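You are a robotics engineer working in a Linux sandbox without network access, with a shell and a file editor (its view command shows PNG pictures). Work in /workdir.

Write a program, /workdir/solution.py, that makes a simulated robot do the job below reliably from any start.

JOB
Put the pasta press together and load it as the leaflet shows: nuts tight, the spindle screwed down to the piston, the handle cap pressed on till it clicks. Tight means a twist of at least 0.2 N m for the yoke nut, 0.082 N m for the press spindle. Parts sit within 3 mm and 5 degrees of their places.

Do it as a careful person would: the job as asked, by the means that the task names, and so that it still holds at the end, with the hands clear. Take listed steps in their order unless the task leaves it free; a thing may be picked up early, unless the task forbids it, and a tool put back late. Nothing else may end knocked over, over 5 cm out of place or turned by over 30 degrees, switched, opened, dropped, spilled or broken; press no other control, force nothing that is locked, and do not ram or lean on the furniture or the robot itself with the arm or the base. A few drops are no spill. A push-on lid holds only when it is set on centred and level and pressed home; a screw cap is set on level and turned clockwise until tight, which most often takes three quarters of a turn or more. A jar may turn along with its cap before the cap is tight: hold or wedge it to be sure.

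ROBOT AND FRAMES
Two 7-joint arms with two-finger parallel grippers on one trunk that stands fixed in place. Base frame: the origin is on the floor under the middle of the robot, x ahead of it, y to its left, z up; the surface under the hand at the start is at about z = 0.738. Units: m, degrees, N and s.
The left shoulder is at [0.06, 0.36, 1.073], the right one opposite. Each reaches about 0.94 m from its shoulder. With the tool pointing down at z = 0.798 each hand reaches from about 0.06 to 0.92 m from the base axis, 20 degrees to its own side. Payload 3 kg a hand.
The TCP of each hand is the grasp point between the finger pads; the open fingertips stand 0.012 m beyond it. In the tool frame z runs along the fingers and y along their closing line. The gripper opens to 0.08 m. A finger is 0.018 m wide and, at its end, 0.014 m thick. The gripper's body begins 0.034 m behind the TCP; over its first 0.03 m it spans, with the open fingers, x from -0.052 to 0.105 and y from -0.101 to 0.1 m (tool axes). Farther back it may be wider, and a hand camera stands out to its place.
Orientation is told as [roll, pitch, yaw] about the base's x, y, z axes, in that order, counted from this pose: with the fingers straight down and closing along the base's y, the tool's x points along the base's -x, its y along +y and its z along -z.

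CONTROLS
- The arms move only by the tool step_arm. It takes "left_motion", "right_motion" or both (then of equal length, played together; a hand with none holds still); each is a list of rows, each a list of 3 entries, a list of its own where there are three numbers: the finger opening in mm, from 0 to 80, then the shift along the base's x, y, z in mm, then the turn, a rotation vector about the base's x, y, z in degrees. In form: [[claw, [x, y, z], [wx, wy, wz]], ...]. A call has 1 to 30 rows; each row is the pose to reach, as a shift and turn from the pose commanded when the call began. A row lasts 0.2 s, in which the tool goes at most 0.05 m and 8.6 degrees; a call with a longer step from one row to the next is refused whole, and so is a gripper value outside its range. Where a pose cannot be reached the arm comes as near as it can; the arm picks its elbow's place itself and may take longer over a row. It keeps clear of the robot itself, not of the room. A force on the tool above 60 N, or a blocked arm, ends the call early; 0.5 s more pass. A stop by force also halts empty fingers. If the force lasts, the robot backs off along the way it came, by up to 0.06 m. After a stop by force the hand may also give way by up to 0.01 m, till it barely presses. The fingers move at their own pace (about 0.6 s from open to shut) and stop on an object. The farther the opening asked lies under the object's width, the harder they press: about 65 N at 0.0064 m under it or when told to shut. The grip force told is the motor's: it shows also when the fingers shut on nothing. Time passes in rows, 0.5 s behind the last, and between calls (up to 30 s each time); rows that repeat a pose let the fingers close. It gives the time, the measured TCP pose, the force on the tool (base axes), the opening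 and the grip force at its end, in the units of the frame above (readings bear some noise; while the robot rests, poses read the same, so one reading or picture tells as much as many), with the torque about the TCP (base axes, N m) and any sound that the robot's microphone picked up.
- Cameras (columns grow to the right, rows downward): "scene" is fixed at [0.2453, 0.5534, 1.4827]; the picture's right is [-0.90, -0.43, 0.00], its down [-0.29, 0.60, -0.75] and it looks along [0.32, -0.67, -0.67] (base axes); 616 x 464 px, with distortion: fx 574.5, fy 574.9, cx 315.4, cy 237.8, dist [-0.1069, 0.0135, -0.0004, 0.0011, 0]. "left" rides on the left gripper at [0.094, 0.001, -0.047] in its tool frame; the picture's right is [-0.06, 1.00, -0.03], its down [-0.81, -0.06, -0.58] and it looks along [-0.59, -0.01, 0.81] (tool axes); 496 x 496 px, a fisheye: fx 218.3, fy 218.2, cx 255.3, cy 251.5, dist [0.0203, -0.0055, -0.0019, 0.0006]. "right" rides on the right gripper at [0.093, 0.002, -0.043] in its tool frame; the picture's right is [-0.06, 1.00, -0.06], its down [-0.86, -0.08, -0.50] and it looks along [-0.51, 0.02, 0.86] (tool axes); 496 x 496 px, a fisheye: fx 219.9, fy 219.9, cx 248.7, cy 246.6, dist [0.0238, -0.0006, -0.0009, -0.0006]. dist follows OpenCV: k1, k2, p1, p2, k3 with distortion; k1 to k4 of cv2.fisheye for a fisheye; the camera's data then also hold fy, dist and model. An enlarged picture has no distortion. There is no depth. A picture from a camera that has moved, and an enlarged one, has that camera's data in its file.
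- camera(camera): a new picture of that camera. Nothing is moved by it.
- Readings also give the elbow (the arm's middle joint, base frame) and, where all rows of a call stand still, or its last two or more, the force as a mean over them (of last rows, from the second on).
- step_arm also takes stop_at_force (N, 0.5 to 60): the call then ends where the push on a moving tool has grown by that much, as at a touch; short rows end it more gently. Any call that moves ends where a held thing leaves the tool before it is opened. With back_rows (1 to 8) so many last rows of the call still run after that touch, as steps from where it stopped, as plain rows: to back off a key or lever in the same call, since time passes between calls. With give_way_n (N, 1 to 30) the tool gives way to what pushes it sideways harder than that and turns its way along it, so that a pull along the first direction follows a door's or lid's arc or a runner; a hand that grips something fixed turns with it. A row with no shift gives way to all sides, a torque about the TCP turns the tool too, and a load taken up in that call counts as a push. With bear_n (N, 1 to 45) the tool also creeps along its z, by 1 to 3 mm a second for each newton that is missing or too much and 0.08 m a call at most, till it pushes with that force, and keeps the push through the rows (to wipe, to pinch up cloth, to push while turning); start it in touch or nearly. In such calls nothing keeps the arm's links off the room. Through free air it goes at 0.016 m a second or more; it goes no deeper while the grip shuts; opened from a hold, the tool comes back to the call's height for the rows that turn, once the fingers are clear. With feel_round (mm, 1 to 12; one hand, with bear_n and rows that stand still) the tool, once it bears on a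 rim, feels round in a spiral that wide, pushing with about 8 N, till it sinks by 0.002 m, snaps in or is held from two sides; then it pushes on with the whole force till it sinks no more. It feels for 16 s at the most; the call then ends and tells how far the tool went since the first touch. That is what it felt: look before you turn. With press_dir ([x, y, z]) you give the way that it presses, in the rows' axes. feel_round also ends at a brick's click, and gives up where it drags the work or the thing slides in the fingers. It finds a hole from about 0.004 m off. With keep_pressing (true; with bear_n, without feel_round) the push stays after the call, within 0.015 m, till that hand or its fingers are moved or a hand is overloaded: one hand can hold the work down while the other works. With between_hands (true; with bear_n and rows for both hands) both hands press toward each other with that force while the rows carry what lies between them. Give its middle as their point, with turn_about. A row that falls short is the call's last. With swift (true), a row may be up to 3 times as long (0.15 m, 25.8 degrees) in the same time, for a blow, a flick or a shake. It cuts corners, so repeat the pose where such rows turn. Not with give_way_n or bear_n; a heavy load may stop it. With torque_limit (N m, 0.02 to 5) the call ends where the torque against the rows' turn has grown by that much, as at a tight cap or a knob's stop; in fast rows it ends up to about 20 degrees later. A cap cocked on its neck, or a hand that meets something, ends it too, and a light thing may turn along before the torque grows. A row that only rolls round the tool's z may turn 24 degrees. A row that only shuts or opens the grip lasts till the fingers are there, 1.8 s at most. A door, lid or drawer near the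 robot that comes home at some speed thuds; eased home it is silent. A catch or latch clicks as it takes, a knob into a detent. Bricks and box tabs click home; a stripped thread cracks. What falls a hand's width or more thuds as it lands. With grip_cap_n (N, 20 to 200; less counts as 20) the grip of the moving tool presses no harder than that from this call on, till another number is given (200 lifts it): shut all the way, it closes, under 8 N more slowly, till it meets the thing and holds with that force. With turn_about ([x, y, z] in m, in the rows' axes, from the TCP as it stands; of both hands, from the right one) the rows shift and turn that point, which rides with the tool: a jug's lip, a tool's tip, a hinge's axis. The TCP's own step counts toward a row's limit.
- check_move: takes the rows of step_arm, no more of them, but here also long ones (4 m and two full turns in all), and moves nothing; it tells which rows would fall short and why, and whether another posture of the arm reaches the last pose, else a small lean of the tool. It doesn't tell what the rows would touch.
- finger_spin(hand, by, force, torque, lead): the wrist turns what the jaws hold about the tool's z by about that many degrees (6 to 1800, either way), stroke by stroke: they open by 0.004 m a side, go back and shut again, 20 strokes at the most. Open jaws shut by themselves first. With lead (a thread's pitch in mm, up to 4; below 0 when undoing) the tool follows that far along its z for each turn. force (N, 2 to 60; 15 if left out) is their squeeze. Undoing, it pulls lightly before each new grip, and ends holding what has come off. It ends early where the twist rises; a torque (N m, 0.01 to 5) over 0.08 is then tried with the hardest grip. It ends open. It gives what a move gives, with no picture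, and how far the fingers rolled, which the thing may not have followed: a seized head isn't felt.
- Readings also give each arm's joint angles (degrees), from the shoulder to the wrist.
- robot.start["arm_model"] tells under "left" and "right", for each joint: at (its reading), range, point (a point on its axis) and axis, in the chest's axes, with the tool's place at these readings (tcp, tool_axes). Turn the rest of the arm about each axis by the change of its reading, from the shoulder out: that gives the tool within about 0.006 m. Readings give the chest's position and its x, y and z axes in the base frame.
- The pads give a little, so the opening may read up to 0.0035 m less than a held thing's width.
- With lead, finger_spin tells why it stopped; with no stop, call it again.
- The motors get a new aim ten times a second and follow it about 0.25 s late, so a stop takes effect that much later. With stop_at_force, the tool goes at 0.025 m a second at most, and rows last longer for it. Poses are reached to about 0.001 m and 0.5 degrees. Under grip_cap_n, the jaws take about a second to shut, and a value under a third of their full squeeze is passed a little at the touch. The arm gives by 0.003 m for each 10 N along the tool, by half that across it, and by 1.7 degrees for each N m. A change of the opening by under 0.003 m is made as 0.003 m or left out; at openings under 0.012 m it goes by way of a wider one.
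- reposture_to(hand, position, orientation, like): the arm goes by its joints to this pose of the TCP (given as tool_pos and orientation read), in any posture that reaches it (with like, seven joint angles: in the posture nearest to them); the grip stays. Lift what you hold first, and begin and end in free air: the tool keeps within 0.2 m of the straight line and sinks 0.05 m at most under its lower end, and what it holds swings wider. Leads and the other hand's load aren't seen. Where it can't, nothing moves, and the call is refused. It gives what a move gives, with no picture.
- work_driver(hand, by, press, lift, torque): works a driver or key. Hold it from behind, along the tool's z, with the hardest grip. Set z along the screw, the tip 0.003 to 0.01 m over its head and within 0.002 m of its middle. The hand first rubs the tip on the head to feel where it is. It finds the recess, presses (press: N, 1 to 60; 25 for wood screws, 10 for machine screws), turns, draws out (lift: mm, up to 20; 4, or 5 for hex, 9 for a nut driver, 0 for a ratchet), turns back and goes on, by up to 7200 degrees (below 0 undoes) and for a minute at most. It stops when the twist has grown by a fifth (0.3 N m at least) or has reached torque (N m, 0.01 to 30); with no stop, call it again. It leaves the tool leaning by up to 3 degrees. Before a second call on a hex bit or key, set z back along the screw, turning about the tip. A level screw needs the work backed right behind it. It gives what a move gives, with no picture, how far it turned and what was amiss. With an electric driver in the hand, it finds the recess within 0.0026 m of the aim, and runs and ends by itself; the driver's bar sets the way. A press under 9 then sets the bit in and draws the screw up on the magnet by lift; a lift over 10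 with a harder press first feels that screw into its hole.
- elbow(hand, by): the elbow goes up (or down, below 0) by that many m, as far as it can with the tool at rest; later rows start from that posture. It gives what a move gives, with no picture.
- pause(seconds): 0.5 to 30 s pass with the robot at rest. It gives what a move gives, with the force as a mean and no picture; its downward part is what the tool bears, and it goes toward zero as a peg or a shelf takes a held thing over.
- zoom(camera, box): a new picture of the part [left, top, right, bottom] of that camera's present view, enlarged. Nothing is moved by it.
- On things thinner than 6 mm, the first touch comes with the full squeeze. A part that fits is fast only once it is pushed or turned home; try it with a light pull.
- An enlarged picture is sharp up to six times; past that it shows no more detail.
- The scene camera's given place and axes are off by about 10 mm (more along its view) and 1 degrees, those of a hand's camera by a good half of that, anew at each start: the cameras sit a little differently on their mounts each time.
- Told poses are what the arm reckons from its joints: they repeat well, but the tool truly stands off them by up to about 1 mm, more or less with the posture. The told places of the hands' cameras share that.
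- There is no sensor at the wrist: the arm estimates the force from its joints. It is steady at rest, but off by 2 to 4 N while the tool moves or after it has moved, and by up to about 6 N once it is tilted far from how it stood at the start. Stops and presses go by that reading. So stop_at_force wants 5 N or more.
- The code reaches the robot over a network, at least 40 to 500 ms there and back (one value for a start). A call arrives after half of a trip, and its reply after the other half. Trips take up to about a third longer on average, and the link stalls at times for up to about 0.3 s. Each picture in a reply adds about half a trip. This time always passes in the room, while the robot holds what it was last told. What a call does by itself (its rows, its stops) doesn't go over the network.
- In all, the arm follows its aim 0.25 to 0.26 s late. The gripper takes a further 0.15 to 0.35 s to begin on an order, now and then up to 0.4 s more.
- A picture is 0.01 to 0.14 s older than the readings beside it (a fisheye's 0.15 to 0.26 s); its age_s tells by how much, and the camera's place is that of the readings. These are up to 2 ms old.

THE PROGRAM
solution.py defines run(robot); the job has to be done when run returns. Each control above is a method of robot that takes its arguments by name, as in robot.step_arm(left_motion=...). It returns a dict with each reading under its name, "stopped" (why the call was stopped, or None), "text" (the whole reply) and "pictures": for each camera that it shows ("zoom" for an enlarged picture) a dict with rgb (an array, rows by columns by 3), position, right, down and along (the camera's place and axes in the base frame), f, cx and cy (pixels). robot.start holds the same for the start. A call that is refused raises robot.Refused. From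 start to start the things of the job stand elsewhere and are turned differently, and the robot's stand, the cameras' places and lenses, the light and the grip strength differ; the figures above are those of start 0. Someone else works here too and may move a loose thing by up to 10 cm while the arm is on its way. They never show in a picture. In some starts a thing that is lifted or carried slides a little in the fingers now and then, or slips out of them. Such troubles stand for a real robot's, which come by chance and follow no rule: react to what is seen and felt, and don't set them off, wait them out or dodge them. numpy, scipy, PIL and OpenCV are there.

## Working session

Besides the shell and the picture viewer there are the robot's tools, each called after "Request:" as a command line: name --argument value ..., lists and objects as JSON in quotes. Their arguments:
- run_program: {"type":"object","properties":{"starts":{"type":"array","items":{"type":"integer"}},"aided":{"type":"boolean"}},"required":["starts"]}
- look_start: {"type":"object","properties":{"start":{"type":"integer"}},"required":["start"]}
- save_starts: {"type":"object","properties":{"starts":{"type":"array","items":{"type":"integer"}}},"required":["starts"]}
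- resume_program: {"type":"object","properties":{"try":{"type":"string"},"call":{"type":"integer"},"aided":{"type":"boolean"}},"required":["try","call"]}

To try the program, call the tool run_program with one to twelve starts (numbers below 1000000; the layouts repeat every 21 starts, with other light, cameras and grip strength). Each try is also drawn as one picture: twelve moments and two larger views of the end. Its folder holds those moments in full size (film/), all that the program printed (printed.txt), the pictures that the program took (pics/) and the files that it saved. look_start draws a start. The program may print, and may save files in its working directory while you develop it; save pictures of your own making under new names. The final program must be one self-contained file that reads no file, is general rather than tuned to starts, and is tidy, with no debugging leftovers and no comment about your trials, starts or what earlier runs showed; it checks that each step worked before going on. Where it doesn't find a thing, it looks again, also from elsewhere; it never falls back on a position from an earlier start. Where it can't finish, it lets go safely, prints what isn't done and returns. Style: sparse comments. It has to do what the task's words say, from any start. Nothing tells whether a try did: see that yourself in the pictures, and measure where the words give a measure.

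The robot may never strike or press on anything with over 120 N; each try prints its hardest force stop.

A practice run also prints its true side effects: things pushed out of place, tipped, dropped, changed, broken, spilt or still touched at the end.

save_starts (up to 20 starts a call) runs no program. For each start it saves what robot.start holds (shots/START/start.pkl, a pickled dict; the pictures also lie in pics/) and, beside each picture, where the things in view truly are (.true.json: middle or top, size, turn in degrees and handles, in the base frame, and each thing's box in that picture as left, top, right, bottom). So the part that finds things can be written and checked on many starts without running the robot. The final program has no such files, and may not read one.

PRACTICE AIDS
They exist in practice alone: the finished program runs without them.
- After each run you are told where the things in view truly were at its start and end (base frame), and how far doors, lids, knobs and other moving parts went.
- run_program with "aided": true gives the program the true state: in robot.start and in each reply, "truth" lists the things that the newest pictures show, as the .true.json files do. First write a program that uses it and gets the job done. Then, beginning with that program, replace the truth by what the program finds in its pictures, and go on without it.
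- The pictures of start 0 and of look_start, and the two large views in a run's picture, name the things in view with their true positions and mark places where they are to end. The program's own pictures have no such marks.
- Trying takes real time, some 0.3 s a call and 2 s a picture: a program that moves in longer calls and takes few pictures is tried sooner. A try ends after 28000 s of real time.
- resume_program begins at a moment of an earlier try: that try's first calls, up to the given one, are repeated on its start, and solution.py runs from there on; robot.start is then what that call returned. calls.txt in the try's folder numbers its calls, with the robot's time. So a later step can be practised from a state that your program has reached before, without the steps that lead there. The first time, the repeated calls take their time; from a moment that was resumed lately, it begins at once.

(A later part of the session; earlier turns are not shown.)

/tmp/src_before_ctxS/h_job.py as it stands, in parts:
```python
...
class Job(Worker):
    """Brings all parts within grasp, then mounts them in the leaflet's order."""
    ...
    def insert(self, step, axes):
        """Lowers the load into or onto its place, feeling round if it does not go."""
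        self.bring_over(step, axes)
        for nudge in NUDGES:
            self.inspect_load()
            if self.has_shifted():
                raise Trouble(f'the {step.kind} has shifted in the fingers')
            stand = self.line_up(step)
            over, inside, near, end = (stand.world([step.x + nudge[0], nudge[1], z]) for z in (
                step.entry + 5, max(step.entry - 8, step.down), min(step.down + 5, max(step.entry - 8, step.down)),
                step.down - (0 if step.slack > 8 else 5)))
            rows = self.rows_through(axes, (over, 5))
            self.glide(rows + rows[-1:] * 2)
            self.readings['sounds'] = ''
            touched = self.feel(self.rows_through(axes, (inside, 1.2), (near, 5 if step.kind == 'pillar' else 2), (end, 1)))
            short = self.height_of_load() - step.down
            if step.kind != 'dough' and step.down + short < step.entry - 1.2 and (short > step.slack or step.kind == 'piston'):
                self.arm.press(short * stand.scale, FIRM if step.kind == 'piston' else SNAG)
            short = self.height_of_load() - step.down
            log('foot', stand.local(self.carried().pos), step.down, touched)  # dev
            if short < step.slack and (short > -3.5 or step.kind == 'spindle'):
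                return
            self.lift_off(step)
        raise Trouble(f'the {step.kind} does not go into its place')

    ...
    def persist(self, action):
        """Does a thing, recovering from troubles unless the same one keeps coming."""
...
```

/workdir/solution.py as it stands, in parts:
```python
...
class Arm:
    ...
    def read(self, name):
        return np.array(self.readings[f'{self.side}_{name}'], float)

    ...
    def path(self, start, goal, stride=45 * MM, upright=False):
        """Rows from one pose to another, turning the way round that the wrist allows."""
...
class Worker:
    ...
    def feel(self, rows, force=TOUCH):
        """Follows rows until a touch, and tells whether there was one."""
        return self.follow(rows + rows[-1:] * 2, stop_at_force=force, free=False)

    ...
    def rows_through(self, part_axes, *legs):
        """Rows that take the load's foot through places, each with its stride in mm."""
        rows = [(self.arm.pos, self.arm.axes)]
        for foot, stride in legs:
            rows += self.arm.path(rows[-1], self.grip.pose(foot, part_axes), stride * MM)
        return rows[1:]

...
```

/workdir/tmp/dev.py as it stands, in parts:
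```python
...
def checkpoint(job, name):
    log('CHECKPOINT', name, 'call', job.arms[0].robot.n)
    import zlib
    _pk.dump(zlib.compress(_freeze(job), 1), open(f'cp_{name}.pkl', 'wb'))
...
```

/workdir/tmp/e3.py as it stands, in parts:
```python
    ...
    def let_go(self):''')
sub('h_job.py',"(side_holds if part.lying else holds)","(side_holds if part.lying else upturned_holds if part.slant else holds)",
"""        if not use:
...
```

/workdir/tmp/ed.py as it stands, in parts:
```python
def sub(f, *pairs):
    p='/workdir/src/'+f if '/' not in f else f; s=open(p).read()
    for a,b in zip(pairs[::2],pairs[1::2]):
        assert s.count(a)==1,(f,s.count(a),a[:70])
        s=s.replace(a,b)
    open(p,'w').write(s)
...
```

```bash
cd /workdir && grep -n "log(\|checkpoint\|Spy\|RESUME\|open(\|imwrite\|# dev\|truth" solution.py; grep -n "#" solution.py | grep -v "^[0-9]*:# -----" ; python - <<'EOF'
import ast,re,collections
src=open('/workdir/solution.py').read()
t=ast.parse(src)
names=collections.Counter(re.findall(r'[A-Za-z_]\w*',src))
for n in ast.walk(t):
    if isinstance(n,(ast.FunctionDef,ast.ClassDef)) and names[n.name]<2 and not n.name.startswith('__'): print('unused',n.name)
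for n in t.body:
    if isinstance(n,ast.Assign):
        for x in ast.walk(n.targets[0]):
            if isinstance(x,ast.Name) and names[x.id]<2: print('unused const',x.id)
for f in ast.walk(t):
    if isinstance(f,ast.FunctionDef):
        st={x.id for x in ast.walk(f) if isinstance(x,ast.Name) and isinstance(x.ctx,ast.Store)}|{a.arg for a in f.args.args}
        ld={x.id for x in ast.walk(f) if isinstance(x,ast.Name) and isinstance(x.ctx,ast.Load)}
        if st-ld-{'_','self'}: print(f.name, st-ld-{'_','self'})
print(max(len(l) for l in src.split('\n')))
EOF
tail -42 solution.py
```

```text
129:            image = blur(np.log(image.astype(np.float32) + 20), sigma)
175:        grey = np.log(view.sample(view.rgb, view.project(points)).mean(axis=2, dtype=np.float32) + 10)
807:        level = blur(np.log(view.sample(view.rgb, view.project(points)).astype(np.float32) + 20), 0.8)
862:            own, ground = (np.log(view.sample(view.rgb, view.project(p)[None])[0] + 8.0)
895:        redness = np.log(rgb[..., 0] / rgb[..., 1])
1013:    greys = [blur(np.log(v.rgb.mean(axis=2, dtype=np.float32) + 20), 1.0) for v in views]
1210:# Per kind: the width between the jaws, and how far over the foot the fingertips end.
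1213:# Per kind that can lie on its side: how far from the foot it is gripped then, and at what lean it drops upright.
1216:# Per long kind that stands on edge: how far up its side and over its foot the fingertips begin to roll it over.
1218:# In the leaflet's order: what the part goes on to, where along the stand, the foot's height on entering, when let go
1219:# and when home, and how much higher it may be let go.
1441:# A push on a part: at which site along it, in which direction against its axis, and how far.
1594:# For the left hand: place against the stand, yaw and lean.
1598:# How a load may have slid (mm) or swung (degrees) between the pads.
1722:    # Looking
1845:    # Holding
2001:# Per screwed part: the thread's pitch in mm, and twists in N m, of which the first that the pads can give is used.
2115:    # Raking parts out from behind the stand
2209:    # Mounting
2401:    # Seeing it through
insert {'touched'}
142
        while True:
            try:
                if troubles:
                    self.recover()
                return action()
            except Exception as trouble:
                troubles[str(trouble)] += 1
                if troubles[str(trouble)] > (1 if isinstance(trouble, Lost) else 7):
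                    raise

    def carry_out(self):
        self.persist(self.survey)
        self.persist(self.prepare)
        for _ in range(2 * len(STEPS)):
            self.persist(self.mount)
            if len(self.mounted) == len(STEPS):
                return
        raise Trouble('a part stays out of reach')

    def withdraw(self):
        """Lets go of any load where it is supported, and takes both hands clear."""
        if self.load:
                self.unload()
        if self.load:
            self.feel(self.way_to(at_height(self.arm.pos, self.bench.table), self.arm.axes))
            self.let_go()
        for arm in sorted(self.arms, key=lambda arm: arm is not self.arm):
            self.park(arm)


def run(robot):
    job = Job(robot)
    try:
        job.carry_out()
        print('The pasta press is put together and loaded.')
    except Exception as trouble:
        print(f'Not done: {", ".join(step.kind for step in STEPS[len(job.mounted):])}; {trouble}.')
    try:
        job.withdraw()
    except Exception as trouble:
        print(f'The hands are not clear; {trouble}.')
```

```bash
cd /workdir && python - <<'EOF'
import sys; sys.path.insert(0,'tmp')
from ed import *
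sub('h_job.py',"            touched = self.feel(self.rows_through(axes, (inside","            self.feel(self.rows_through(axes, (inside",
 "step.down, touched)  # dev","step.down, bool(self.readings['stopped']))  # dev")
EOF
tmp/build final && wc solution.py && md5sum solution.py
```

```text
  2488  15051 122786 solution.py
7985785ccb5913f98f738c30fdd3038f  solution.py
```

Request:
run_program --starts '[117,118,119,120,121,122,123,124,125,126,127,128]'

```text
start 117: the program ran to its end; ended at 2079 s after 761 calls; force stops 0; side effects: none; picture: runs/063_start117/film.png
truly, at the start (base frame, m): bronze die middle [0.539, -0.097, 0.745], turned -106.0 degrees; press barrel middle [0.821, 0.301, 0.784], turned 100.0 degrees; roll of stiff dough middle [0.632, 0.141, 0.77], turned -98.0 degrees; press piston middle [0.597, 0.372, 0.755], turned 117.0 degrees; press pillar middle [0.887, 0.068, 0.811], turned 36.0 degrees; press pillar middle [0.87, 0.008, 0.811], turned 36.0 degrees; press yoke middle [0.595, 0.003, 0.75], turned -104.0 degrees; press handle middle [0.798, 0.517, 0.745], turned -3.0 degrees; yoke nut middle [0.478, 0.326, 0.745], turned 121.0 degrees; yoke nut middle [0.596, 0.234, 0.745], turned -56.0 degrees; press spindle middle [0.878, -0.045, 0.806], turned 90.0 degrees; handle cap middle [0.67, 0.203, 0.747], turned -167.0 degrees
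truly, at the end (base frame, m): bronze die middle [0.733, 0.199, 0.815], turned -8.0 degrees; press barrel middle [0.733, 0.199, 0.86], turned 73.0 degrees; roll of stiff dough middle [0.732, 0.201, 0.855], turned 5.0 degrees; press piston middle [0.733, 0.199, 0.905], turned 130.0 degrees; press pillar middle [0.721, 0.254, 0.875], turned 116.0 degrees; press pillar middle [0.746, 0.143, 0.875], turned 4.0 degrees; press yoke middle [0.733, 0.199, 0.949], turned -77.0 degrees; press handle middle [0.733, 0.199, 1.023], turned -37.0 degrees; yoke nut middle [0.721, 0.254, 0.961], turned 106.0 degrees; yoke nut middle [0.746, 0.144, 0.961], turned -92.0 degrees; press spindle middle [0.733, 0.199, 0.982], turned 54.0 degrees; handle cap middle [0.723, 0.189, 0.747], turned -160.0 degrees; sauce pot lid middle [0.527, 0.518, 0.751], turned -61.0 degrees
Not done: cap; the cap cannot be gripped where it is.

start 118: the program ran to its end; ended at 2077 s after 1002 calls; force stops 0; side effects: none; picture: runs/063_start118/film.png
truly, at the start (base frame, m): bronze die middle [0.687, 0.236, 0.754], turned -37.0 degrees; press barrel middle [0.851, 0.462, 0.794], turned 26.0 degrees; roll of stiff dough middle [0.846, 0.273, 0.78], turned 102.0 degrees; press piston middle [0.764, 0.026, 0.765], turned 47.0 degrees; press pillar middle [0.812, -0.029, 0.82], turned 80.0 degrees; press pillar middle [0.811, -0.115, 0.82], turned -138.0 degrees; press yoke middle [0.635, 0.354, 0.759], turned -135.0 degrees; press handle middle [0.555, -0.051, 0.754], turned -67.0 degrees; yoke nut middle [0.633, 0.155, 0.754], turned 39.0 degrees; yoke nut middle [0.829, 0.16, 0.754], turned 152.0 degrees; press spindle middle [0.823, -0.153, 0.816], turned 177.0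 degrees; handle cap middle [0.557, 0.232, 0.756], turned 116.0 degrees; peg board middle [0.815, -0.097, 0.766], turned -82.0 degrees
truly, at the end (base frame, m): bronze die middle [0.75, 0.183, 0.824], turned -171.0 degrees; press barrel middle [0.75, 0.183, 0.869], turned -61.0 degrees; roll of stiff dough middle [0.752, 0.182, 0.865], turned 94.0 degrees; press piston middle [0.751, 0.183, 0.916], turned 21.0 degrees; press pillar middle [0.762, 0.239, 0.885], turned 60.0 degrees; press pillar middle [0.738, 0.128, 0.885], turned -150.0 degrees; press yoke middle [0.75, 0.183, 0.959], turned -102.0 degrees; press handle middle [0.75, 0.183, 1.034], turned -64.0 degrees; yoke nut middle [0.738, 0.128, 0.971], turned -2.0 degrees; yoke nut middle [0.762, 0.239, 0.971], turned -155.0 degrees; press spindle middle [0.75, 0.183, 0.992], turned -64.0 degrees; handle cap middle [0.75, 0.183, 1.051], turned 118.0 degrees
The pasta press is put together and loaded.

start 119: the program ran to its end; ended at 1841 s after 734 calls; force stops 0; side effects: none; picture: runs/063_start119/film.png
truly, at the start (base frame, m): bronze die middle [0.537, -0.007, 0.745], turned -8.0 degrees; press barrel middle [0.473, 0.238, 0.785], turned -26.0 degrees; roll of stiff dough middle [0.548, 0.137, 0.77], turned 26.0 degrees; press piston middle [0.407, 0.129, 0.755], turned 16.0 degrees; press pillar middle [0.732, -0.161, 0.811], turned -120.0 degrees; press pillar middle [0.691, -0.23, 0.811], turned 104.0 degrees; press yoke middle [0.734, 0.209, 0.75], turned 35.0 degrees; press handle middle [0.643, -0.223, 0.745], turned -114.0 degrees; yoke nut middle [0.434, -0.144, 0.745], turned -77.0 degrees; yoke nut middle [0.724, -0.01, 0.745], turned 86.0 degrees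; press spindle middle [0.693, -0.281, 0.807], turned -162.0 degrees; handle cap middle [0.843, -0.213, 0.747], turned 11.0 degrees; sauce pot lid middle [0.663, 0.405, 0.751], turned -88.0 degrees; sauce pot middle [0.592, 0.484, 0.758], turned -121.0 degrees; hard cheese cube middle [0.785, 0.351, 0.758], turned -80.0 degrees; hard cheese cube middle [0.778, 0.399, 0.758], turned -88.0 degrees
truly, at the end (base frame, m): bronze die middle [0.674, 0.022, 0.815], turned -96.0 degrees; press barrel middle [0.674, 0.021, 0.86], turned -24.0 degrees; roll of stiff dough middle [0.675, 0.022, 0.855], turned 45.0 degrees; press piston middle [0.674, 0.022, 0.906], turned -101.0 degrees; press pillar middle [0.681, 0.078, 0.875], turned -137.0 degrees; press pillar middle [0.666, -0.034, 0.875], turned 85.0 degrees; press yoke middle [0.674, 0.022, 0.95], turned 82.0 degrees; press handle middle [0.674, 0.021, 1.025], turned -113.0 degrees; yoke nut middle [0.666, -0.035, 0.962], turned -58.0 degrees; yoke nut middle [0.681, 0.078, 0.962], turned 95.0 degrees; press spindle middle [0.674, 0.022, 0.983], turned -23.0 degrees; handle cap middle [0.674, 0.022, 1.042], turned 39.0 degrees
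The pasta press is put together and loaded.

start 120: the program ran to its end; ended at 1899 s after 878 calls; force stops 0; side effects: none; picture: runs/063_start120/film.png
truly, at the start (base frame, m): bronze die middle [0.505, -0.163, 0.751], turned -24.0 degrees; press barrel middle [0.504, 0.022, 0.792], turned 148.0 degrees; roll of stiff dough middle [0.613, 0.343, 0.778], turned 41.0 degrees; press piston middle [0.612, 0.245, 0.762], turned 18.0 degrees; press pillar middle [0.709, -0.053, 0.82], turned -122.0 degrees; press pillar middle [0.713, -0.146, 0.82], turned -57.0 degrees; press yoke middle [0.577, -0.114, 0.756], turned 166.0 degrees; press handle middle [0.47, 0.19, 0.751], turned -112.0 degrees; yoke nut middle [0.836, 0.032, 0.751], turned -167.0 degrees; yoke nut middle [0.867, -0.027, 0.751], turned 78.0 degrees; press spindle middle [0.73, -0.184, 0.815], turned 85.0 degrees; handle cap middle [0.797, 0.191, 0.753], turned 141.0 degrees
truly, at the end (base frame, m): bronze die middle [0.711, 0.093, 0.824], turned -139.0 degrees; press barrel middle [0.711, 0.093, 0.87], turned 173.0 degrees; roll of stiff dough middle [0.711, 0.092, 0.866], turned 51.0 degrees; press piston middle [0.712, 0.093, 0.918], turned 68.0 degrees; press pillar middle [0.705, 0.151, 0.886], turned -128.0 degrees; press pillar middle [0.715, 0.034, 0.886], turned -93.0 degrees; press yoke middle [0.71, 0.092, 0.963], turned 95.0 degrees; press handle middle [0.711, 0.092, 1.04], turned -70.0 degrees; yoke nut middle [0.715, 0.034, 0.976], turned 171.0 degrees; yoke nut middle [0.705, 0.151, 0.976], turned 39.0 degrees; press spindle middle [0.71, 0.092, 0.997], turned 20.0 degrees; handle cap middle [0.71, 0.092, 1.058], turned -83.0 degrees
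The pasta press is put together and loaded.

start 121: the program ran to its end; ended at 1721 s after 760 calls; force stops 0; side effects: none; picture: runs/063_start121/film.png
truly, at the start (base frame, m): bronze die middle [0.543, -0.089, 0.745], turned -133.0 degrees; press barrel middle [0.832, -0.176, 0.786], turned 93.0 degrees; roll of stiff dough middle [0.639, 0.018, 0.771], turned -82.0 degrees; press piston middle [0.54, 0.085, 0.756], turned 168.0 degrees; press pillar middle [0.794, -0.346, 0.813], turned 88.0 degrees; press pillar middle [0.79, -0.389, 0.813], turned -4.0 degrees; press yoke middle [0.767, 0.05, 0.75], turned 56.0 degrees; press handle middle [0.456, -0.291, 0.745], turned -73.0 degrees; yoke nut middle [0.835, -0.242, 0.745], turned 52.0 degrees; yoke nut middle [0.619, -0.154, 0.745], turned -161.0 degrees; press spindle middle [0.796, -0.469, 0.808], turned 65.0 degrees; handle cap middle [0.569, -0.3, 0.747], turned 164.0 degrees; sauce pot middle [0.66, 0.308, 0.757], turned -80.0 degrees; sauce pot lid middle [0.633, 0.229, 0.752], turned -115.0 degrees; hard cheese cube middle [0.791, 0.32, 0.758], turned -58.0 degrees; hard cheese cube middle [0.815, 0.276, 0.758], turned -68.0 degrees
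truly, at the end (base frame, m): bronze die middle [0.713, -0.166, 0.817], turned 135.0 degrees; press barrel middle [0.713, -0.166, 0.863], turned 11.0 degrees; roll of stiff dough middle [0.713, -0.167, 0.858], turned -123.0 degrees; press piston middle [0.714, -0.166, 0.91], turned 112.0 degrees; press pillar middle [0.702, -0.223, 0.878], turned -51.0 degrees; press pillar middle [0.724, -0.109, 0.878], turned 14.0 degrees; press yoke middle [0.713, -0.166, 0.954], turned 79.0 degrees; press handle middle [0.713, -0.166, 1.03], turned -140.0 degrees; yoke nut middle [0.702, -0.222, 0.967], turned 133.0 degrees; yoke nut middle [0.724, -0.109, 0.967], turned 53.0 degrees; press spindle middle [0.713, -0.166, 0.988], turned 132.0 degrees; handle cap middle [0.713, -0.166, 1.048], turned 179.0 degrees
The pasta press is put together and loaded.

start 122: the program ran to its end; ended at 1623 s after 701 calls; force stops 0; side effects: none; picture: runs/063_start122/film.png
truly, at the start (base frame, m): bronze die middle [0.485, -0.314, 0.753], turned -31.0 degrees; press barrel middle [0.837, -0.069, 0.795], turned 9.0 degrees; roll of stiff dough middle [0.524, 0.094, 0.78], turned 26.0 degrees; press piston middle [0.545, 0.241, 0.764], turned 76.0 degrees; press pillar middle [0.712, -0.184, 0.822], turned -1.0 degrees; press pillar middle [0.697, -0.227, 0.822], turned -90.0 degrees; press yoke middle [0.774, 0.175, 0.758], turned -151.0 degrees; press handle middle [0.521, -0.184, 0.753], turned -71.0 degrees; yoke nut middle [0.598, 0.119, 0.753], turned -167.0 degrees; yoke nut middle [0.861, -0.287, 0.753], turned 101.0 degrees; press spindle middle [0.708, -0.294, 0.818], turned -83.0 degrees; handle cap middle [0.522, 0.027, 0.755], turned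 142.0 degrees
truly, at the end (base frame, m): bronze die middle [0.717, -0.018, 0.826], turned -157.0 degrees; press barrel middle [0.717, -0.019, 0.874], turned 28.0 degrees; roll of stiff dough middle [0.717, -0.018, 0.869], turned -6.0 degrees; press piston middle [0.717, -0.019, 0.922], turned 84.0 degrees; press pillar middle [0.711, -0.077, 0.889], turned 1.0 degrees; press pillar middle [0.723, 0.04, 0.889], turned -113.0 degrees; press yoke middle [0.718, -0.018, 0.967], turned 84.0 degrees; press handle middle [0.717, -0.018, 1.045], turned -84.0 degrees; yoke nut middle [0.711, -0.077, 0.98], turned -77.0 degrees; yoke nut middle [0.723, 0.041, 0.98], turned 119.0 degrees; press spindle middle [0.718, -0.018, 1.002], turned 7.0 degrees; handle cap middle [0.718, -0.018, 1.064], turned 132.0 degrees
The pasta press is put together and loaded.

start 123: the program ran to its end; ended at 2121 s after 852 calls; force stops 0; side effects: none; picture: runs/063_start123/film.png
truly, at the start (base frame, m): bronze die middle [0.66, -0.153, 0.755], turned 122.0 degrees; press barrel middle [0.57, 0.363, 0.795], turned 71.0 degrees; roll of stiff dough middle [0.835, 0.166, 0.781], turned 159.0 degrees; press piston middle [0.687, 0.117, 0.766], turned -158.0 degrees; press pillar middle [0.833, -0.011, 0.822], turned -148.0 degrees; press pillar middle [0.841, -0.071, 0.822], turned -152.0 degrees; press yoke middle [0.562, 0.046, 0.76], turned -69.0 degrees; press handle middle [0.81, 0.339, 0.755], turned -79.0 degrees; yoke nut middle [0.614, 0.264, 0.755], turned 62.0 degrees; yoke nut middle [0.673, -0.008, 0.755], turned 41.0 degrees; press spindle middle [0.869, -0.112, 0.817], turned -92.0 degrees; handle cap middle [0.75, -0.204, 0.757],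 turned 146.0 degrees
truly, at the end (base frame, m): bronze die middle [0.781, 0.145, 0.825], turned -109.0 degrees; press barrel middle [0.78, 0.145, 0.871], turned 80.0 degrees; roll of stiff dough middle [0.78, 0.145, 0.866], turned 168.0 degrees; press piston middle [0.78, 0.145, 0.918], turned 172.0 degrees; press pillar middle [0.768, 0.2, 0.886], turned -152.0 degrees; press pillar middle [0.794, 0.091, 0.886], turned -96.0 degrees; press yoke middle [0.781, 0.145, 0.961], turned -76.0 degrees; press handle middle [0.781, 0.145, 1.036], turned -59.0 degrees; yoke nut middle [0.794, 0.09, 0.974], turned -43.0 degrees; yoke nut middle [0.767, 0.201, 0.974], turned -31.0 degrees; press spindle middle [0.781, 0.145, 0.994], turned -59.0 degrees; handle cap middle [0.781, 0.145, 1.054], turned -100.0 degrees
The pasta press is put together and loaded.

start 124: the program ran to its end; ended at 1471 s after 666 calls; force stops 0; side effects: none; picture: runs/063_start124/film.png
truly, at the start (base frame, m): bronze die middle [0.759, 0.399, 0.752], turned -156.0 degrees; press barrel middle [0.457, 0.026, 0.793], turned 70.0 degrees; roll of stiff dough middle [0.622, 0.216, 0.778], turned -60.0 degrees; press piston middle [0.606, 0.304, 0.763], turned -8.0 degrees; press pillar middle [0.713, -0.154, 0.821], turned 11.0 degrees; press pillar middle [0.713, -0.207, 0.821], turned 74.0 degrees; press yoke middle [0.462, -0.205, 0.757], turned 174.0 degrees; press handle middle [0.404, 0.178, 0.752], turned -121.0 degrees; yoke nut middle [0.745, 0.05, 0.752], turned -118.0 degrees; yoke nut middle [0.561, -0.017, 0.752], turned -144.0 degrees; press spindle middle [0.689, -0.245, 0.817], turned 80.0 degrees; handle cap middle [0.537, 0.063, 0.754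], turned 75.0 degrees; peg board middle [0.704, -0.187, 0.765], turned -105.0 degrees; hard cheese cube middle [0.673, 0.413, 0.765], turned -54.0 degrees
truly, at the end (base frame, m): bronze die middle [0.652, 0.062, 0.825], turned -67.0 degrees; press barrel middle [0.652, 0.062, 0.874], turned 34.0 degrees; roll of stiff dough middle [0.65, 0.062, 0.868], turned -2.0 degrees; press piston middle [0.653, 0.062, 0.921], turned 1.0 degrees; press pillar middle [0.657, 0.003, 0.889], turned -2.0 degrees; press pillar middle [0.648, 0.122, 0.889], turned 73.0 degrees; press yoke middle [0.652, 0.063, 0.967], turned -86.0 degrees; press handle middle [0.652, 0.063, 1.045], turned -78.0 degrees; yoke nut middle [0.656, 0.003, 0.98], turned 57.0 degrees; yoke nut middle [0.648, 0.122, 0.98], turned -78.0 degrees; press spindle middle [0.652, 0.063, 1.002], turned -79.0 degrees; handle cap middle [0.652, 0.063, 1.064], turned 19.0 degrees; sauce pot lid middle [0.466, 0.437, 0.758], turned -82.0 degrees; sauce pot middle [0.524, 0.546, 0.764], turned -86.0 degrees
The pasta press is put together and loaded.

start 125: the program ran to its end; ended at 2082 s after 1005 calls; force stops 0; side effects: none; picture: runs/063_start125/film.png
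truly, at the start (base frame, m): bronze die middle [0.559, -0.355, 0.742], turned 4.0 degrees; press barrel middle [0.803, -0.183, 0.781], turned -100.0 degrees; roll of stiff dough middle [0.822, -0.092, 0.767], turned -104.0 degrees; press piston middle [0.59, -0.047, 0.753], turned 139.0 degrees; press pillar middle [0.793, -0.259, 0.807], turned 146.0 degrees; press pillar middle [0.785, -0.299, 0.807], turned -103.0 degrees; press yoke middle [0.466, -0.337, 0.747], turned 83.0 degrees; press handle middle [0.862, 0.047, 0.742], turned 68.0 degrees; yoke nut middle [0.517, -0.171, 0.742], turned 26.0 degrees; yoke nut middle [0.644, -0.405, 0.742], turned -65.0 degrees; press spindle middle [0.765, -0.378, 0.803], turned -16.0 degrees; handle cap middle [0.731, -0.018, 0.744], turned -139.0 degrees
truly, at the end (base frame, m): bronze die middle [0.736, -0.175, 0.811], turned 133.0 degrees; press barrel middle [0.735, -0.176, 0.856], turned 111.0 degrees; roll of stiff dough middle [0.735, -0.176, 0.851], turned 115.0 degrees; press piston middle [0.735, -0.176, 0.901], turned 164.0 degrees; press pillar middle [0.726, -0.23, 0.871], turned -17.0 degrees; press pillar middle [0.745, -0.12, 0.871], turned -130.0 degrees; press yoke middle [0.736, -0.175, 0.944], turned 81.0 degrees; press handle middle [0.736, -0.175, 1.018], turned 125.0 degrees; yoke nut middle [0.745, -0.12, 0.956], turned -27.0 degrees; yoke nut middle [0.726, -0.23, 0.956], turned -15.0 degrees; press spindle middle [0.736, -0.175, 0.977], turned 34.0 degrees; handle cap middle [0.736, -0.175, 1.035], turned 100.0 degrees
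The pasta press is put together and loaded.

start 126: the program ran to its end; ended at 1654 s after 779 calls; force stops 0; side effects: none; picture: runs/063_start126/film.png
truly, at the start (base frame, m): bronze die middle [0.435, -0.278, 0.746], turned -30.0 degrees; press barrel middle [0.579, 0.185, 0.786], turned -174.0 degrees; roll of stiff dough middle [0.646, 0.06, 0.772], turned -68.0 degrees; press piston middle [0.572, 0.09, 0.756], turned 117.0 degrees; press pillar middle [0.779, -0.213, 0.813], turned 164.0 degrees; press pillar middle [0.744, -0.232, 0.813], turned -150.0 degrees; press yoke middle [0.559, -0.045, 0.75], turned 168.0 degrees; press handle middle [0.77, 0.089, 0.746], turned -94.0 degrees; yoke nut middle [0.618, -0.354, 0.746], turned -31.0 degrees; yoke nut middle [0.504, -0.141, 0.746], turned 124.0 degrees; press spindle middle [0.667, -0.283, 0.809], turned -27.0 degrees; peg board middle [0.735, -0.251, 0.758], turned -140.0 degrees
truly, at the end (base frame, m): bronze die middle [0.696, -0.068, 0.817], turned -34.0 degrees; press barrel middle [0.696, -0.068, 0.863], turned 147.0 degrees; roll of stiff dough middle [0.695, -0.067, 0.858], turned 9.0 degrees; press piston middle [0.697, -0.068, 0.911], turned -22.0 degrees; press pillar middle [0.695, -0.126, 0.879], turned -138.0 degrees; press pillar middle [0.696, -0.01, 0.879], turned -146.0 degrees; press yoke middle [0.695, -0.068, 0.955], turned -90.0 degrees; press handle middle [0.695, -0.068, 1.031], turned -87.0 degrees; yoke nut middle [0.696, -0.01, 0.967], turned 86.0 degrees; yoke nut middle [0.695, -0.126, 0.967], turned 176.0 degrees; press spindle middle [0.695, -0.068, 0.988], turned 94.0 degrees; handle cap middle [0.695, -0.068, 1.049], turned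 -146.0 degrees
The pasta press is put together and loaded.

start 127: the program ran to its end; ended at 1339 s after 538 calls; force stops 0; side effects: none; picture: runs/063_start127/film.png
truly, at the start (base frame, m): bronze die middle [0.5, -0.269, 0.746], turned -131.0 degrees; press barrel middle [0.912, 0.114, 0.786], turned -143.0 degrees; roll of stiff dough middle [0.674, 0.139, 0.772], turned -152.0 degrees; press piston middle [0.754, 0.023, 0.756], turned 110.0 degrees; press pillar middle [0.737, -0.249, 0.813], turned 84.0 degrees; press pillar middle [0.75, -0.286, 0.813], turned -13.0 degrees; press yoke middle [0.505, -0.129, 0.751], turned -50.0 degrees; press handle middle [0.599, -0.357, 0.746], turned 67.0 degrees; yoke nut middle [0.557, 0.108, 0.746], turned -110.0 degrees; yoke nut middle [0.605, -0.463, 0.746], turned -139.0 degrees; press spindle middle [0.711, -0.332, 0.809], turned -160.0 degrees; handle cap middle [0.521, -0.324, 0.748], turned -177.0 degrees
truly, at the end (base frame, m): bronze die middle [0.68, -0.119, 0.817], turned 140.0 degrees; press barrel middle [0.681, -0.12, 0.863], turned -142.0 degrees; roll of stiff dough middle [0.682, -0.119, 0.859], turned -143.0 degrees; press piston middle [0.681, -0.12, 0.911], turned 114.0 degrees; press pillar middle [0.671, -0.176, 0.879], turned 38.0 degrees; press pillar middle [0.69, -0.062, 0.879], turned -16.0 degrees; press yoke middle [0.68, -0.119, 0.955], turned 81.0 degrees; press handle middle [0.68, -0.118, 1.031], turned 87.0 degrees; yoke nut middle [0.671, -0.176, 0.968], turned 124.0 degrees; yoke nut middle [0.689, -0.062, 0.968], turned -140.0 degrees; press spindle middle [0.68, -0.119, 0.989], turned 88.0 degrees; handle cap middle [0.68, -0.119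, 1.049], turned -156.0 degrees
The pasta press is put together and loaded.

start 128: the program ran to its end; ended at 2541 s after 1107 calls; force stops 0; side effects: none; picture: runs/063_start128/film.png
truly, at the start (base frame, m): bronze die middle [0.878, -0.137, 0.738], turned 134.0 degrees; press barrel middle [0.66, -0.003, 0.777], turned 46.0 degrees; roll of stiff dough middle [0.773, 0.293, 0.763], turned 61.0 degrees; press piston middle [0.556, 0.252, 0.748], turned -87.0 degrees; press pillar middle [0.753, -0.132, 0.804], turned -14.0 degrees; press pillar middle [0.774, -0.192, 0.804], turned -141.0 degrees; press yoke middle [0.819, 0.188, 0.742], turned 76.0 degrees; press handle middle [0.84, 0.043, 0.738], turned 132.0 degrees; yoke nut middle [0.588, -0.027, 0.738], turned -155.0 degrees; yoke nut middle [0.581, -0.114, 0.738], turned -30.0 degrees; press spindle middle [0.82, -0.21, 0.799], turned 153.0 degrees; handle cap middle [0.484, 0.084, 0.74], turned 174.0 degrees; sauce pot lid middle [0.61, 0.403, 0.744], turned -69.0 degrees; sauce pot middle [0.529, 0.469, 0.752], turned -119.0 degrees; peg board middle [0.781, -0.169, 0.75], turned -47.0 degrees
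truly, at the end (base frame, m): bronze die middle [0.745, 0.065, 0.808], turned 136.0 degrees; press barrel middle [0.745, 0.066, 0.853], turned 4.0 degrees; roll of stiff dough middle [0.745, 0.065, 0.848], turned 78.0 degrees; press piston middle [0.745, 0.066, 0.899], turned -62.0 degrees; press pillar middle [0.734, 0.12, 0.868], turned 16.0 degrees; press pillar middle [0.757, 0.009, 0.868], turned -79.0 degrees; press yoke middle [0.745, 0.065, 0.943], turned -78.0 degrees; press handle middle [0.745, 0.066, 1.017], turned 69.0 degrees; yoke nut middle [0.733, 0.12, 0.955], turned 84.0 degrees; yoke nut middle [0.757, 0.009, 0.955], turned -125.0 degrees; press spindle middle [0.745, 0.065, 0.976], turned -21.0 degrees; handle cap middle [0.745, 0.065, 1.035], turned -174.0 degrees; sauce pot middle [0.529, 0.469, 0.752], turned -119.0 degrees
The pasta press is put together and loaded.
```

```bash
cd /workdir && cp solution.py /tmp/solution_run063.py; ls runs/063_start117 | head; cat runs/063_start117/printed.txt; wc -l runs/063_start117/calls.txt; tail -150 runs/063_start117/calls.txt | cut -c1-150 | grep -v "zoom\|pause" | head -70
```

```text
calls.txt
film
film.png
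pics
printed.txt
solution.py
Not done: cap; the cap cannot be gripped where it is.
761 runs/063_start117/calls.txt
612 1414.4 s step_arm
613 1418.0 s step_arm
614 1419.4 s step_arm
615 1421.8 s step_arm
616 1423.2 s reposture_to
617 1425.8 s step_arm
618 1428.4 s step_arm
619 1429.7 s step_arm
624 1436.3 s step_arm
625 1439.3 s step_arm
626 1491.8 s finger_spin
629 1495.6 s step_arm
630 1549.3 s finger_spin
633 1553.2 s step_arm
634 1614.6 s finger_spin
637 1618.6 s step_arm
638 1621.2 s step_arm
641 1626.0 s step_arm
642 1629.8 s step_arm
643 1631.3 s reposture_to
644 1632.5 s step_arm
645 1633.8 s step_arm
646 1638.8 s step_arm
647 1640.6 s reposture_to
648 1643.3 s step_arm
652 1649.1 s step_arm
653 1652.9 s step_arm
654 1655.3 s step_arm
655 1658.9 s step_arm
656 1660.2 s step_arm
657 1664.1 s step_arm
658 1665.8 s reposture_to
659 1667.4 s reposture_to
660 1668.5 s step_arm
665 1678.4 s step_arm
666 1680.6 s step_arm
667 1684.4 s step_arm
670 1689.3 s step_arm
671 1693.9 s step_arm
672 1695.9 s reposture_to
673 1697.1 s step_arm
674 1698.4 s step_arm
675 1702.0 s step_arm
676 1704.0 s reposture_to
677 1706.6 s step_arm
681 1712.2 s step_arm
682 1716.2 s step_arm
683 1718.8 s step_arm
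684 1722.4 s step_arm
685 1723.6 s step_arm
686 1725.0 s step_arm
687 1727.6 s step_arm
688 1730.5 s step_arm
689 1731.7 s step_arm
695 1739.0 s step_arm
696 1743.6 s step_arm
697 1773.5 s finger_spin
700 1777.4 s step_arm
701 1807.3 s finger_spin
704 1811.1 s step_arm
705 1841.8 s finger_spin
708 1845.7 s step_arm
709 1876.1 s finger_spin
712 1880.0 s step_arm
713 1897.5 s finger_spin
716 1902.0 s step_arm
717 1905.9 s step_arm
721 1910.2 s step_arm
722 1915.3 s step_arm
723 1918.1 s step_arm
```

View /workdir/runs/063_start117/film.png

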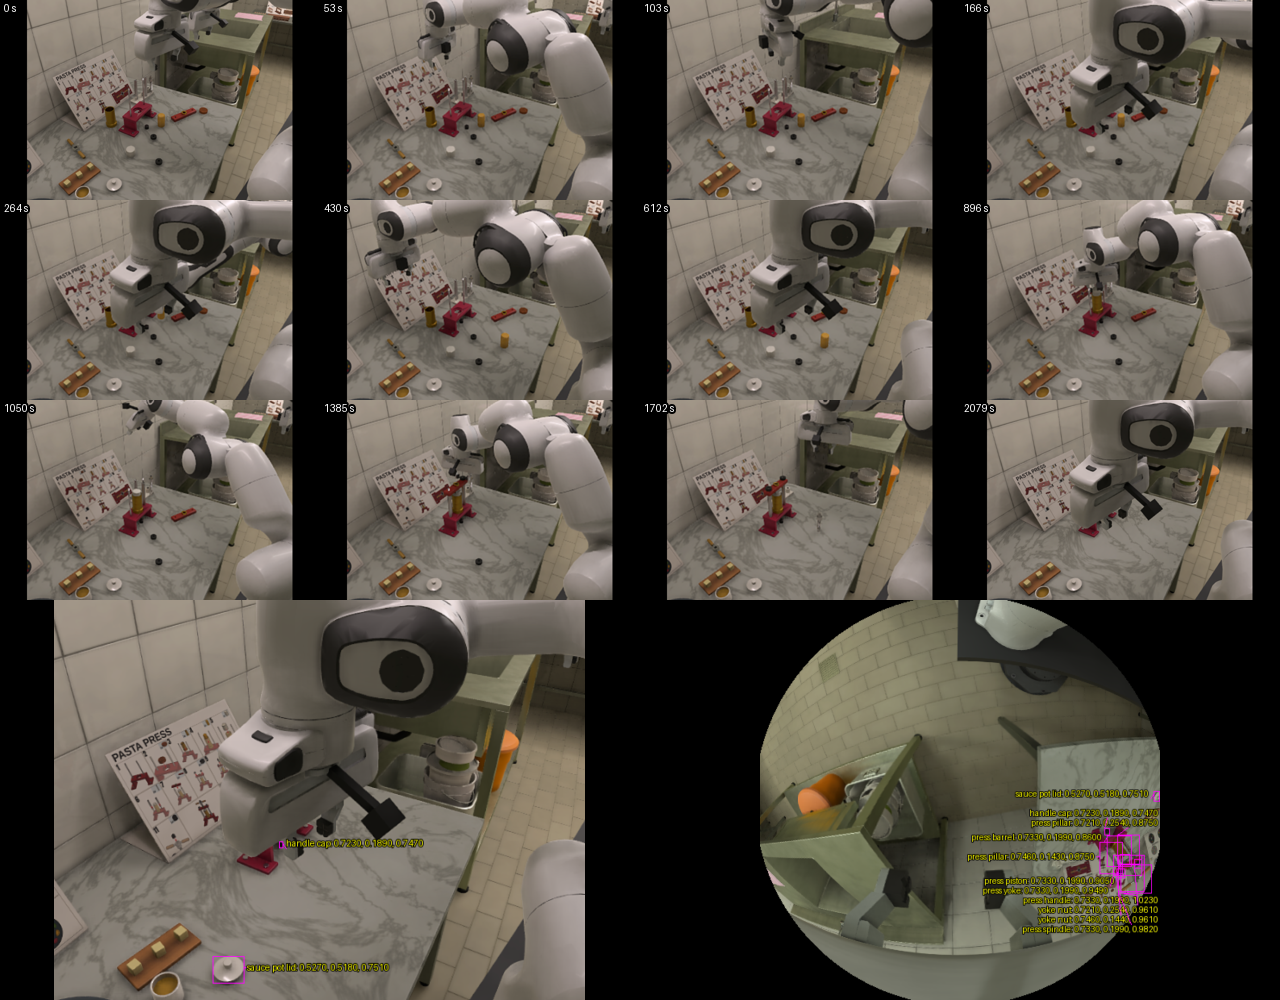

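```bash
cd /workdir && cat tmp/x9.py; cat > tmp/x13.py <<'EOF'
def _carry(self):
    if not self.bench:
        self.persist(self.survey)
        checkpoint(self, 'survey')
    self.persist(self.prepare)
    checkpoint(self, '0')
Job.carry_out = _carry
EOF
tmp/build '' '' tmp/x13.py; sed -n '/^def stand_shape/,/^def /p;/^SHAPES/,/^}/p' src/c_shapes.py | head -60; grep -n "stand" src/c_shapes.py | head
```

```text
def _only_survey(self):
    self.persist(self.survey); checkpoint(self, 'survey')
Job.carry_out = _only_survey
SHAPES = {
    'stand': Shape([block(159, 79, 68, DECK - 0.4), block(12, 64, 8, 68, -72), block(12, 64, 8, 68, 72),
                    block(43, 99, 0, 7.6, -88), block(43, 99, 0, 7.6, 88),
                    drum(4, DECK, ROD_TOP - 2, -ROD_X), drum(4, DECK, ROD_TOP - 2, ROD_X)],
                   [frame(159, 79, DECK - 0.4), ring(25.2, DECK), frame(43, 99, 7.6, -88, 6), frame(43, 99, 7.6, 88, 6),
                    ring(3, ROD_TOP, -ROD_X), ring(3, ROD_TOP, ROD_X)]),
    'rods': Shape([drum(3.9, 200, ROD_TOP - 3, x) for x in (-ROD_X, ROD_X)],
                  [ring(2.9, ROD_TOP + 0.4, x, 24) for x in (-ROD_X, ROD_X)]),
    'finger': Shape([block(15, 19, -12, 12.5, 7), block(26, 20, -36, -12, 18)], [frame(15, 19, 12.5, 7)]),
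    'board': Shape([block(170, 60, 0, BOARD), drum(4, BOARD, 41, -60), drum(4, BOARD, 41), drum(12, BOARD, 41, 60)], [frame(170, 60, BOARD)]),
    'die': Shape([drum(24, 0, 15), drum(23, 15, 16)], [ring(23, 16), ring(24, 15), ring(24, 0.5)]),
    'barrel': Shape([drum(29, 0, 16), drum(25, 20, 100)], [ring(25, 100), ring(21, 99), ring(29, 16), ring(29, 0)]),
    'dough': Shape([drum(19, 3, 67), drum(16, 67, 70)], [ring(19, 67), ring(16, 70), ring(19, 3)]),
    'piston': Shape([drum(20.5, 1.5, 36.5), drum(19, 36.5, 38)], [ring(20.5, 36.5), ring(20.5, 1.5)]),
    'pillar': Shape([drum(9, 0, 132)], [ring(9, 132), ring(5.5, 132), ring(9, 0)]),
    'yoke': Shape([block(155.4, 35.4, 0, 15.8), drum(15, 16, 26)],
                  [frame(155.4, 35.4, 15.7), frame(155.4, 35.4, 0.3), ring(15, 26), ring(9.5, 26),
                   ring(4.5, 16, -ROD_X), ring(4.5, 16, ROD_X)]),
    'nut': Shape([drum(14.8, 5, 16), drum(9, 0, 5)], [ring(14.7, 16), ring(4.6, 16), ring(14.8, 5), ring(9, 0), ring(4.6, 0)]),
    'spindle': Shape([drum(6, 0, 16), drum(7.7, 16, 80), drum(13.8, 80, 98), block(12, 12, 98, 113), drum(3, 114, 123)],
                     [ring(13.8, 98), ring(13.8, 80), ring(6, 0.5), ring(2.2, 123),
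                      frame(12, 12, 113, step=2), frame(12, 12, 98, step=2), uprights(12, 98, 113)]),
    'handle': Shape([drum(16, 0, 16), bar(5, -30, -16, 8), bar(5, 16, 30, 8), bar(8, -79, -31, 8), bar(8, 31, 79, 8)],
                    [ring(16, 16), ring(16, 0), frame(15, 15, 16, step=2)]),
    'cap': Shape([drum(11, 0, 15), drum(7, 19, 20)], [ring(10.8, 15), ring(10.8, 0), ring(7, 20), ring(4.3, 0), ring(3.2, 0.2)]),
}
100:    'stand': Shape([block(159, 79, 68, DECK - 0.4), block(12, 64, 8, 68, -72), block(12, 64, 8, 68, 72),
```

Request:
run_program --starts '[117]'

```text
start 117: the program ran to its end; ended at 445 s after 221 calls; force stops 0; side effects: none; picture: runs/064_start117/film.png
truly, at the start (base frame, m): bronze die middle [0.539, -0.097, 0.745], turned -106.0 degrees; press barrel middle [0.821, 0.301, 0.784], turned 100.0 degrees; roll of stiff dough middle [0.632, 0.141, 0.77], turned -98.0 degrees; press piston middle [0.597, 0.372, 0.755], turned 117.0 degrees; press pillar middle [0.887, 0.068, 0.811], turned 36.0 degrees; press pillar middle [0.87, 0.008, 0.811], turned 36.0 degrees; press yoke middle [0.595, 0.003, 0.75], turned -104.0 degrees; press handle middle [0.798, 0.517, 0.745], turned -3.0 degrees; yoke nut middle [0.478, 0.326, 0.745], turned 121.0 degrees; yoke nut middle [0.596, 0.234, 0.745], turned -56.0 degrees; press spindle middle [0.878, -0.045, 0.806], turned 90.0 degrees; handle cap middle [0.67, 0.203, 0.747], turned -167.0 degrees
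truly, at the end (base frame, m): bronze die middle [0.539, -0.097, 0.745], turned -106.0 degrees; press barrel middle [0.821, 0.301, 0.784], turned 100.0 degrees; roll of stiff dough middle [0.461, 0.179, 0.77], turned -33.0 degrees; press piston middle [0.597, 0.372, 0.755], turned 117.0 degrees; press pillar middle [0.887, 0.068, 0.811], turned 36.0 degrees; press pillar middle [0.87, 0.008, 0.811], turned 36.0 degrees; press yoke middle [0.595, 0.003, 0.75], turned -104.0 degrees; press handle middle [0.798, 0.517, 0.745], turned -3.0 degrees; yoke nut middle [0.478, 0.326, 0.745], turned 121.0 degrees; yoke nut middle [0.596, 0.234, 0.745], turned -56.0 degrees; press spindle middle [0.878, -0.045, 0.806], turned 90.0 degrees; handle cap middle [0.575, 0.178, 0.747], turned -164.0 degrees
The pasta press is put together and loaded.
```

```bash
cd /workdir && C=2500 tmp/ev 064_start117 90 240; echo; paste <(sed -n 105,215p runs/063_start117/calls.txt | awk '{print $1,$2,$4}') <(sed -n 105,215p runs/064_start117/calls.txt | awk '{print $2,$4}') | awk '$3!="pause"' | awk '{printf "%s %s/%s; ", $1,substr($3,1,4),substr($5,1,4)}'; ls runs/063_start117/pics | sed -n 20,60p | tr '\n' ' '
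```

```text
LEAFLET -0.7 156 89 [0.22 -0.01 -1.2 ] [-0.51 -0.65]|LEAFLET 0 1411 814 [0.17 0.03 0.57] [0.2 -0.22]|LEAFLET 0.7 613 294 [0.18 -0.01 0.6 ] [0.62 0.42]|SURVEY 738.08 [733.44 199.25 738.08] 93.73 0.39 [('piston', 1.26), ('nut', 1.22), ('nut', 1.13), ('barrel', 1.|STUCK ['cap']
PICK dough 13.37 right 0 0 [631.82 141.5 738.08]|sight dough [-1.06 0.2 ] 0.0 0.57 1.0|opening 33.3 35.62|in hand dough [-0.25 -0. -0.25] -0.24 0.34 0|SET DOWN dough [460. 179.62 738.08]|in hand dough [-0. -0. 0.35] -0.0 0.32 0|foot [0.49 0.55 0.05]|sight dough [0.07 -0.2 ] 0.0 0.57 1.0|STUCK ['cap']
PICK cap 27.46 right 25 0 [670.47 203.64 738.08]|sight cap [0. 0.] 0.0 0.0 0.0|opening 0.0 20.62|TROUBLE the cap is not where it was|stock cap [-94.85 -25.49 0. ] 1.17| poses [(0, 1.3), (90, 0.49), (180, 0.46), (90, 0.46)] leaning 0 1.31 [-0.06 0.02 89.93] 0.16|FOUND cap 0 [575.36 178.03 747.45] 0.0 0.95 1.3|STUCK []

105 step/step; 106 step/step; 108 zoom/zoom; 109 step/step; 110 step/step; 111 step/step; 113 zoom/zoom; 114 step/step; 115 step/step; 116 step/step; 118 zoom/zoom; 119 step/step; 120 step/step; 121 repo/repo; 122 step/step; 125 zoom/zoom; 126 step/step; 127 step/step; 128 step/step; 129 step/step; 130 step/step; 134 step/step; 136 zoom/zoom; 137 step/step; 138 step/step; 139 repo/repo; 140 step/step; 142 zoom/zoom; 143 step/step; 144 step/step; 145 step/step; 147 zoom/zoom; 148 step/step; 149 step/step; 150 step/step; 152 zoom/zoom; 153 step/step; 154 step/step; 155 step/step; 156 step/step; 157 step/step; 158 step/step; 159 step/step; 160 step/step; 161 repo/repo; 162 step/step; 163 step/step; 164 step/step; 165 repo/repo; 166 step/step; 168 zoom/zoom; 169 step/step; 170 step/step; 171 repo/repo; 172 step/step; 174 zoom/zoom; 175 step/step; 176 step/step; 177 repo/repo; 178 step/step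; 180 zoom/zoom; 181 step/step; 182 step/step; 183 repo/repo; 184 step/step; 186 zoom/zoom; 187 step/step; 188 step/step; 189 step/step; 190 repo/repo; 191 step/step; 193 zoom/zoom; 194 step/step; 195 step/step; 196 repo/repo; 197 step/step; 199 zoom/zoom; 200 step/step; 201 step/step; 202 step/repo; 204 zoom/paus; 205 step/zoom; 206 step/step; 207 repo/step; 208 step/step; 210 zoom/zoom; 211 step/step; 212 step/step; 213 repo/step; 214 step/repo; 048_zoom.png 054_zoom.json 054_zoom.png 060_zoom.json 060_zoom.png 066_zoom.json 066_zoom.png 072_zoom.json 072_zoom.png 084_zoom.json 084_zoom.png 090_zoom.json 090_zoom.png 096_zoom.json 096_zoom.png 102_zoom.json 102_zoom.png 108_zoom.json 108_zoom.png 114_zoom.json 114_zoom.png 120_zoom.json 120_zoom.png 126_zoom.json 126_zoom.png 131_zoom.json 131_zoom.png 137_zoom.json 137_zoom.png 143_zoom.json 143_zoom.png 151_zoom.json 151_zoom.png 164_zoom.json 164_zoom.png 170_zoom.json 170_zoom.png 176_zoom.json 176_zoom.png 182_zoom.json 182_zoom.png 
```

```bash
cd /workdir && tmp/build final && cat tmp/t15.py tmp/x10.py && ls runs/064_start117 | tr '\n' ' ' && sed -n '/^class Thing/,/^def /p' src/c_shapes.py | grep -n "def \|\"\"\"" && sed -n '/    def distance/,/    def hides/p' src/c_shapes.py | tail -22
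```

```text
"""dry run of staging + routes from survey checkpoints: t15.py RUNDIR..."""
import sys,time; sys.path.insert(0,'/workdir/tmp')
from cp import *
from multiprocessing import Pool
def d(w): return f'{w.hold.arm.side[0]}{w.hold.tilt}/{w.hold.site}={w.cost:.0f}'
def dry(j,out):
    B=j.bench
    class J(Job):
        def pick_up(self,part,way): self.load,self.hold,self.grip=part,way.hold,way.hold; out.append(f'{part.kind}:{d(way)}')
        def set_down(self,there,axes): self.load.pos,self.load.axes=there.pos,axes; self.load=None; out[-1]+='>T'
        def push(self,part,push):
            k=plan_stroke(self.bench.without(part,self.load),self.hold,part,push); u=pushed(part,push); part.pos,part.axes=u.pos,u.axes; out[-1]+=f'~{part.kind[0]}{k.cost:.0f}'
    j.__class__=J
    try:
        j.prepare(); out.append('|')
        for step in STEPS:
            P=j.loose(step.kind); w=j.fetch(P,j.ways(P[0]),lambda p:mounting(B.without(p),step)); p=j.load; j.load=None
            if w.cost<22: out.pop()
            q=seated(B.stand,step,step.home); p.pos,p.axes=q.pos,q.axes; j.mounted.append(p)
    except Trouble as e: out.append(f'FAIL {e}')
def job(r):
    cv2.setNumThreads(1); out=[]; G['log']=lambda *a:None
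    j=cp(r,'survey'); j.bench.map_clutter(relief(j.surveyed,j.bench.grid,j.bench.table)); t0=time.time()
    dry(j,out)
    return f'{r} '+' '.join(out)+f' ({time.time()-t0:.0f}s)'
if __name__=='__main__':
    for r in Pool(2).imap(job,sys.argv[1:]): print(r,flush=True)
_co = Job.carry_out
def _carry(self):
    self.persist(self.recover)
    _co(self)
Job.carry_out = _carry
calls.txt cp_0.pkl cp_survey.pkl cp_trouble156.pkl film film.png final.png log.txt pics printed.txt solution.py views.pkl 2:    """A shape somewhere in the room; pos is the middle of its foot."""
4:    def __init__(self, kind, scale, pos, axes=None):
9:    def moved(self, pos, axes=None):
12:    def tipped(self, spot, yaw, angle):
13:        """The thing resting on a spot, tipped by an angle; a long thing tips about its length."""
19:    def propped(self, pitch, roll):
20:        """The thing with one end and one side raised by about so many mm."""
27:    def reverse(self):
28:        """Lets the other end count as the foot."""
31:    def world(self, points):
34:    def local(self, points):
38:    def yaw(self):
42:    def upright(self):
46:    def lying(self):
50:    def on_edge(self):
54:    def slant(self):
55:        """The angle from upright at which the thing rests."""
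59:    def middle(self):
63:    def rim(self):
64:        """Points all round the thing."""
68:    def reach(self):
71:    def distance(self, points, beneath=True):
75:    def hides(self, eye, points):
79:    def edges_from(self, eye):
80:        """Points and tangents of the edges that face an eye."""
85:    def outline(self, view, others=()):
92:    def share_shown(self, view, others):
98:def shift(direction, spread=30.0):
    def slant(self):
        """The angle from upright at which the thing rests."""
        return SLANTS.get(self.kind, 90) if self.lying else 0 if self.axes[2, 2] > 0 else 180

    @property
    def middle(self):
        return self.world([0, 0, self.shape.height / 2])

    @property
    def rim(self):
        """Points all round the thing."""
        return self.world(self.shape.rim)

    @property
    def reach(self):
        return np.hypot(self.shape.radius, self.shape.height / 2) * self.scale

    def distance(self, points, beneath=True):
        points = self.local(points)
        return self.scale * np.min([s.distance(points, beneath and not self.slant) for s in self.shape.solids], axis=0)

    def hides(self, eye, points):
```

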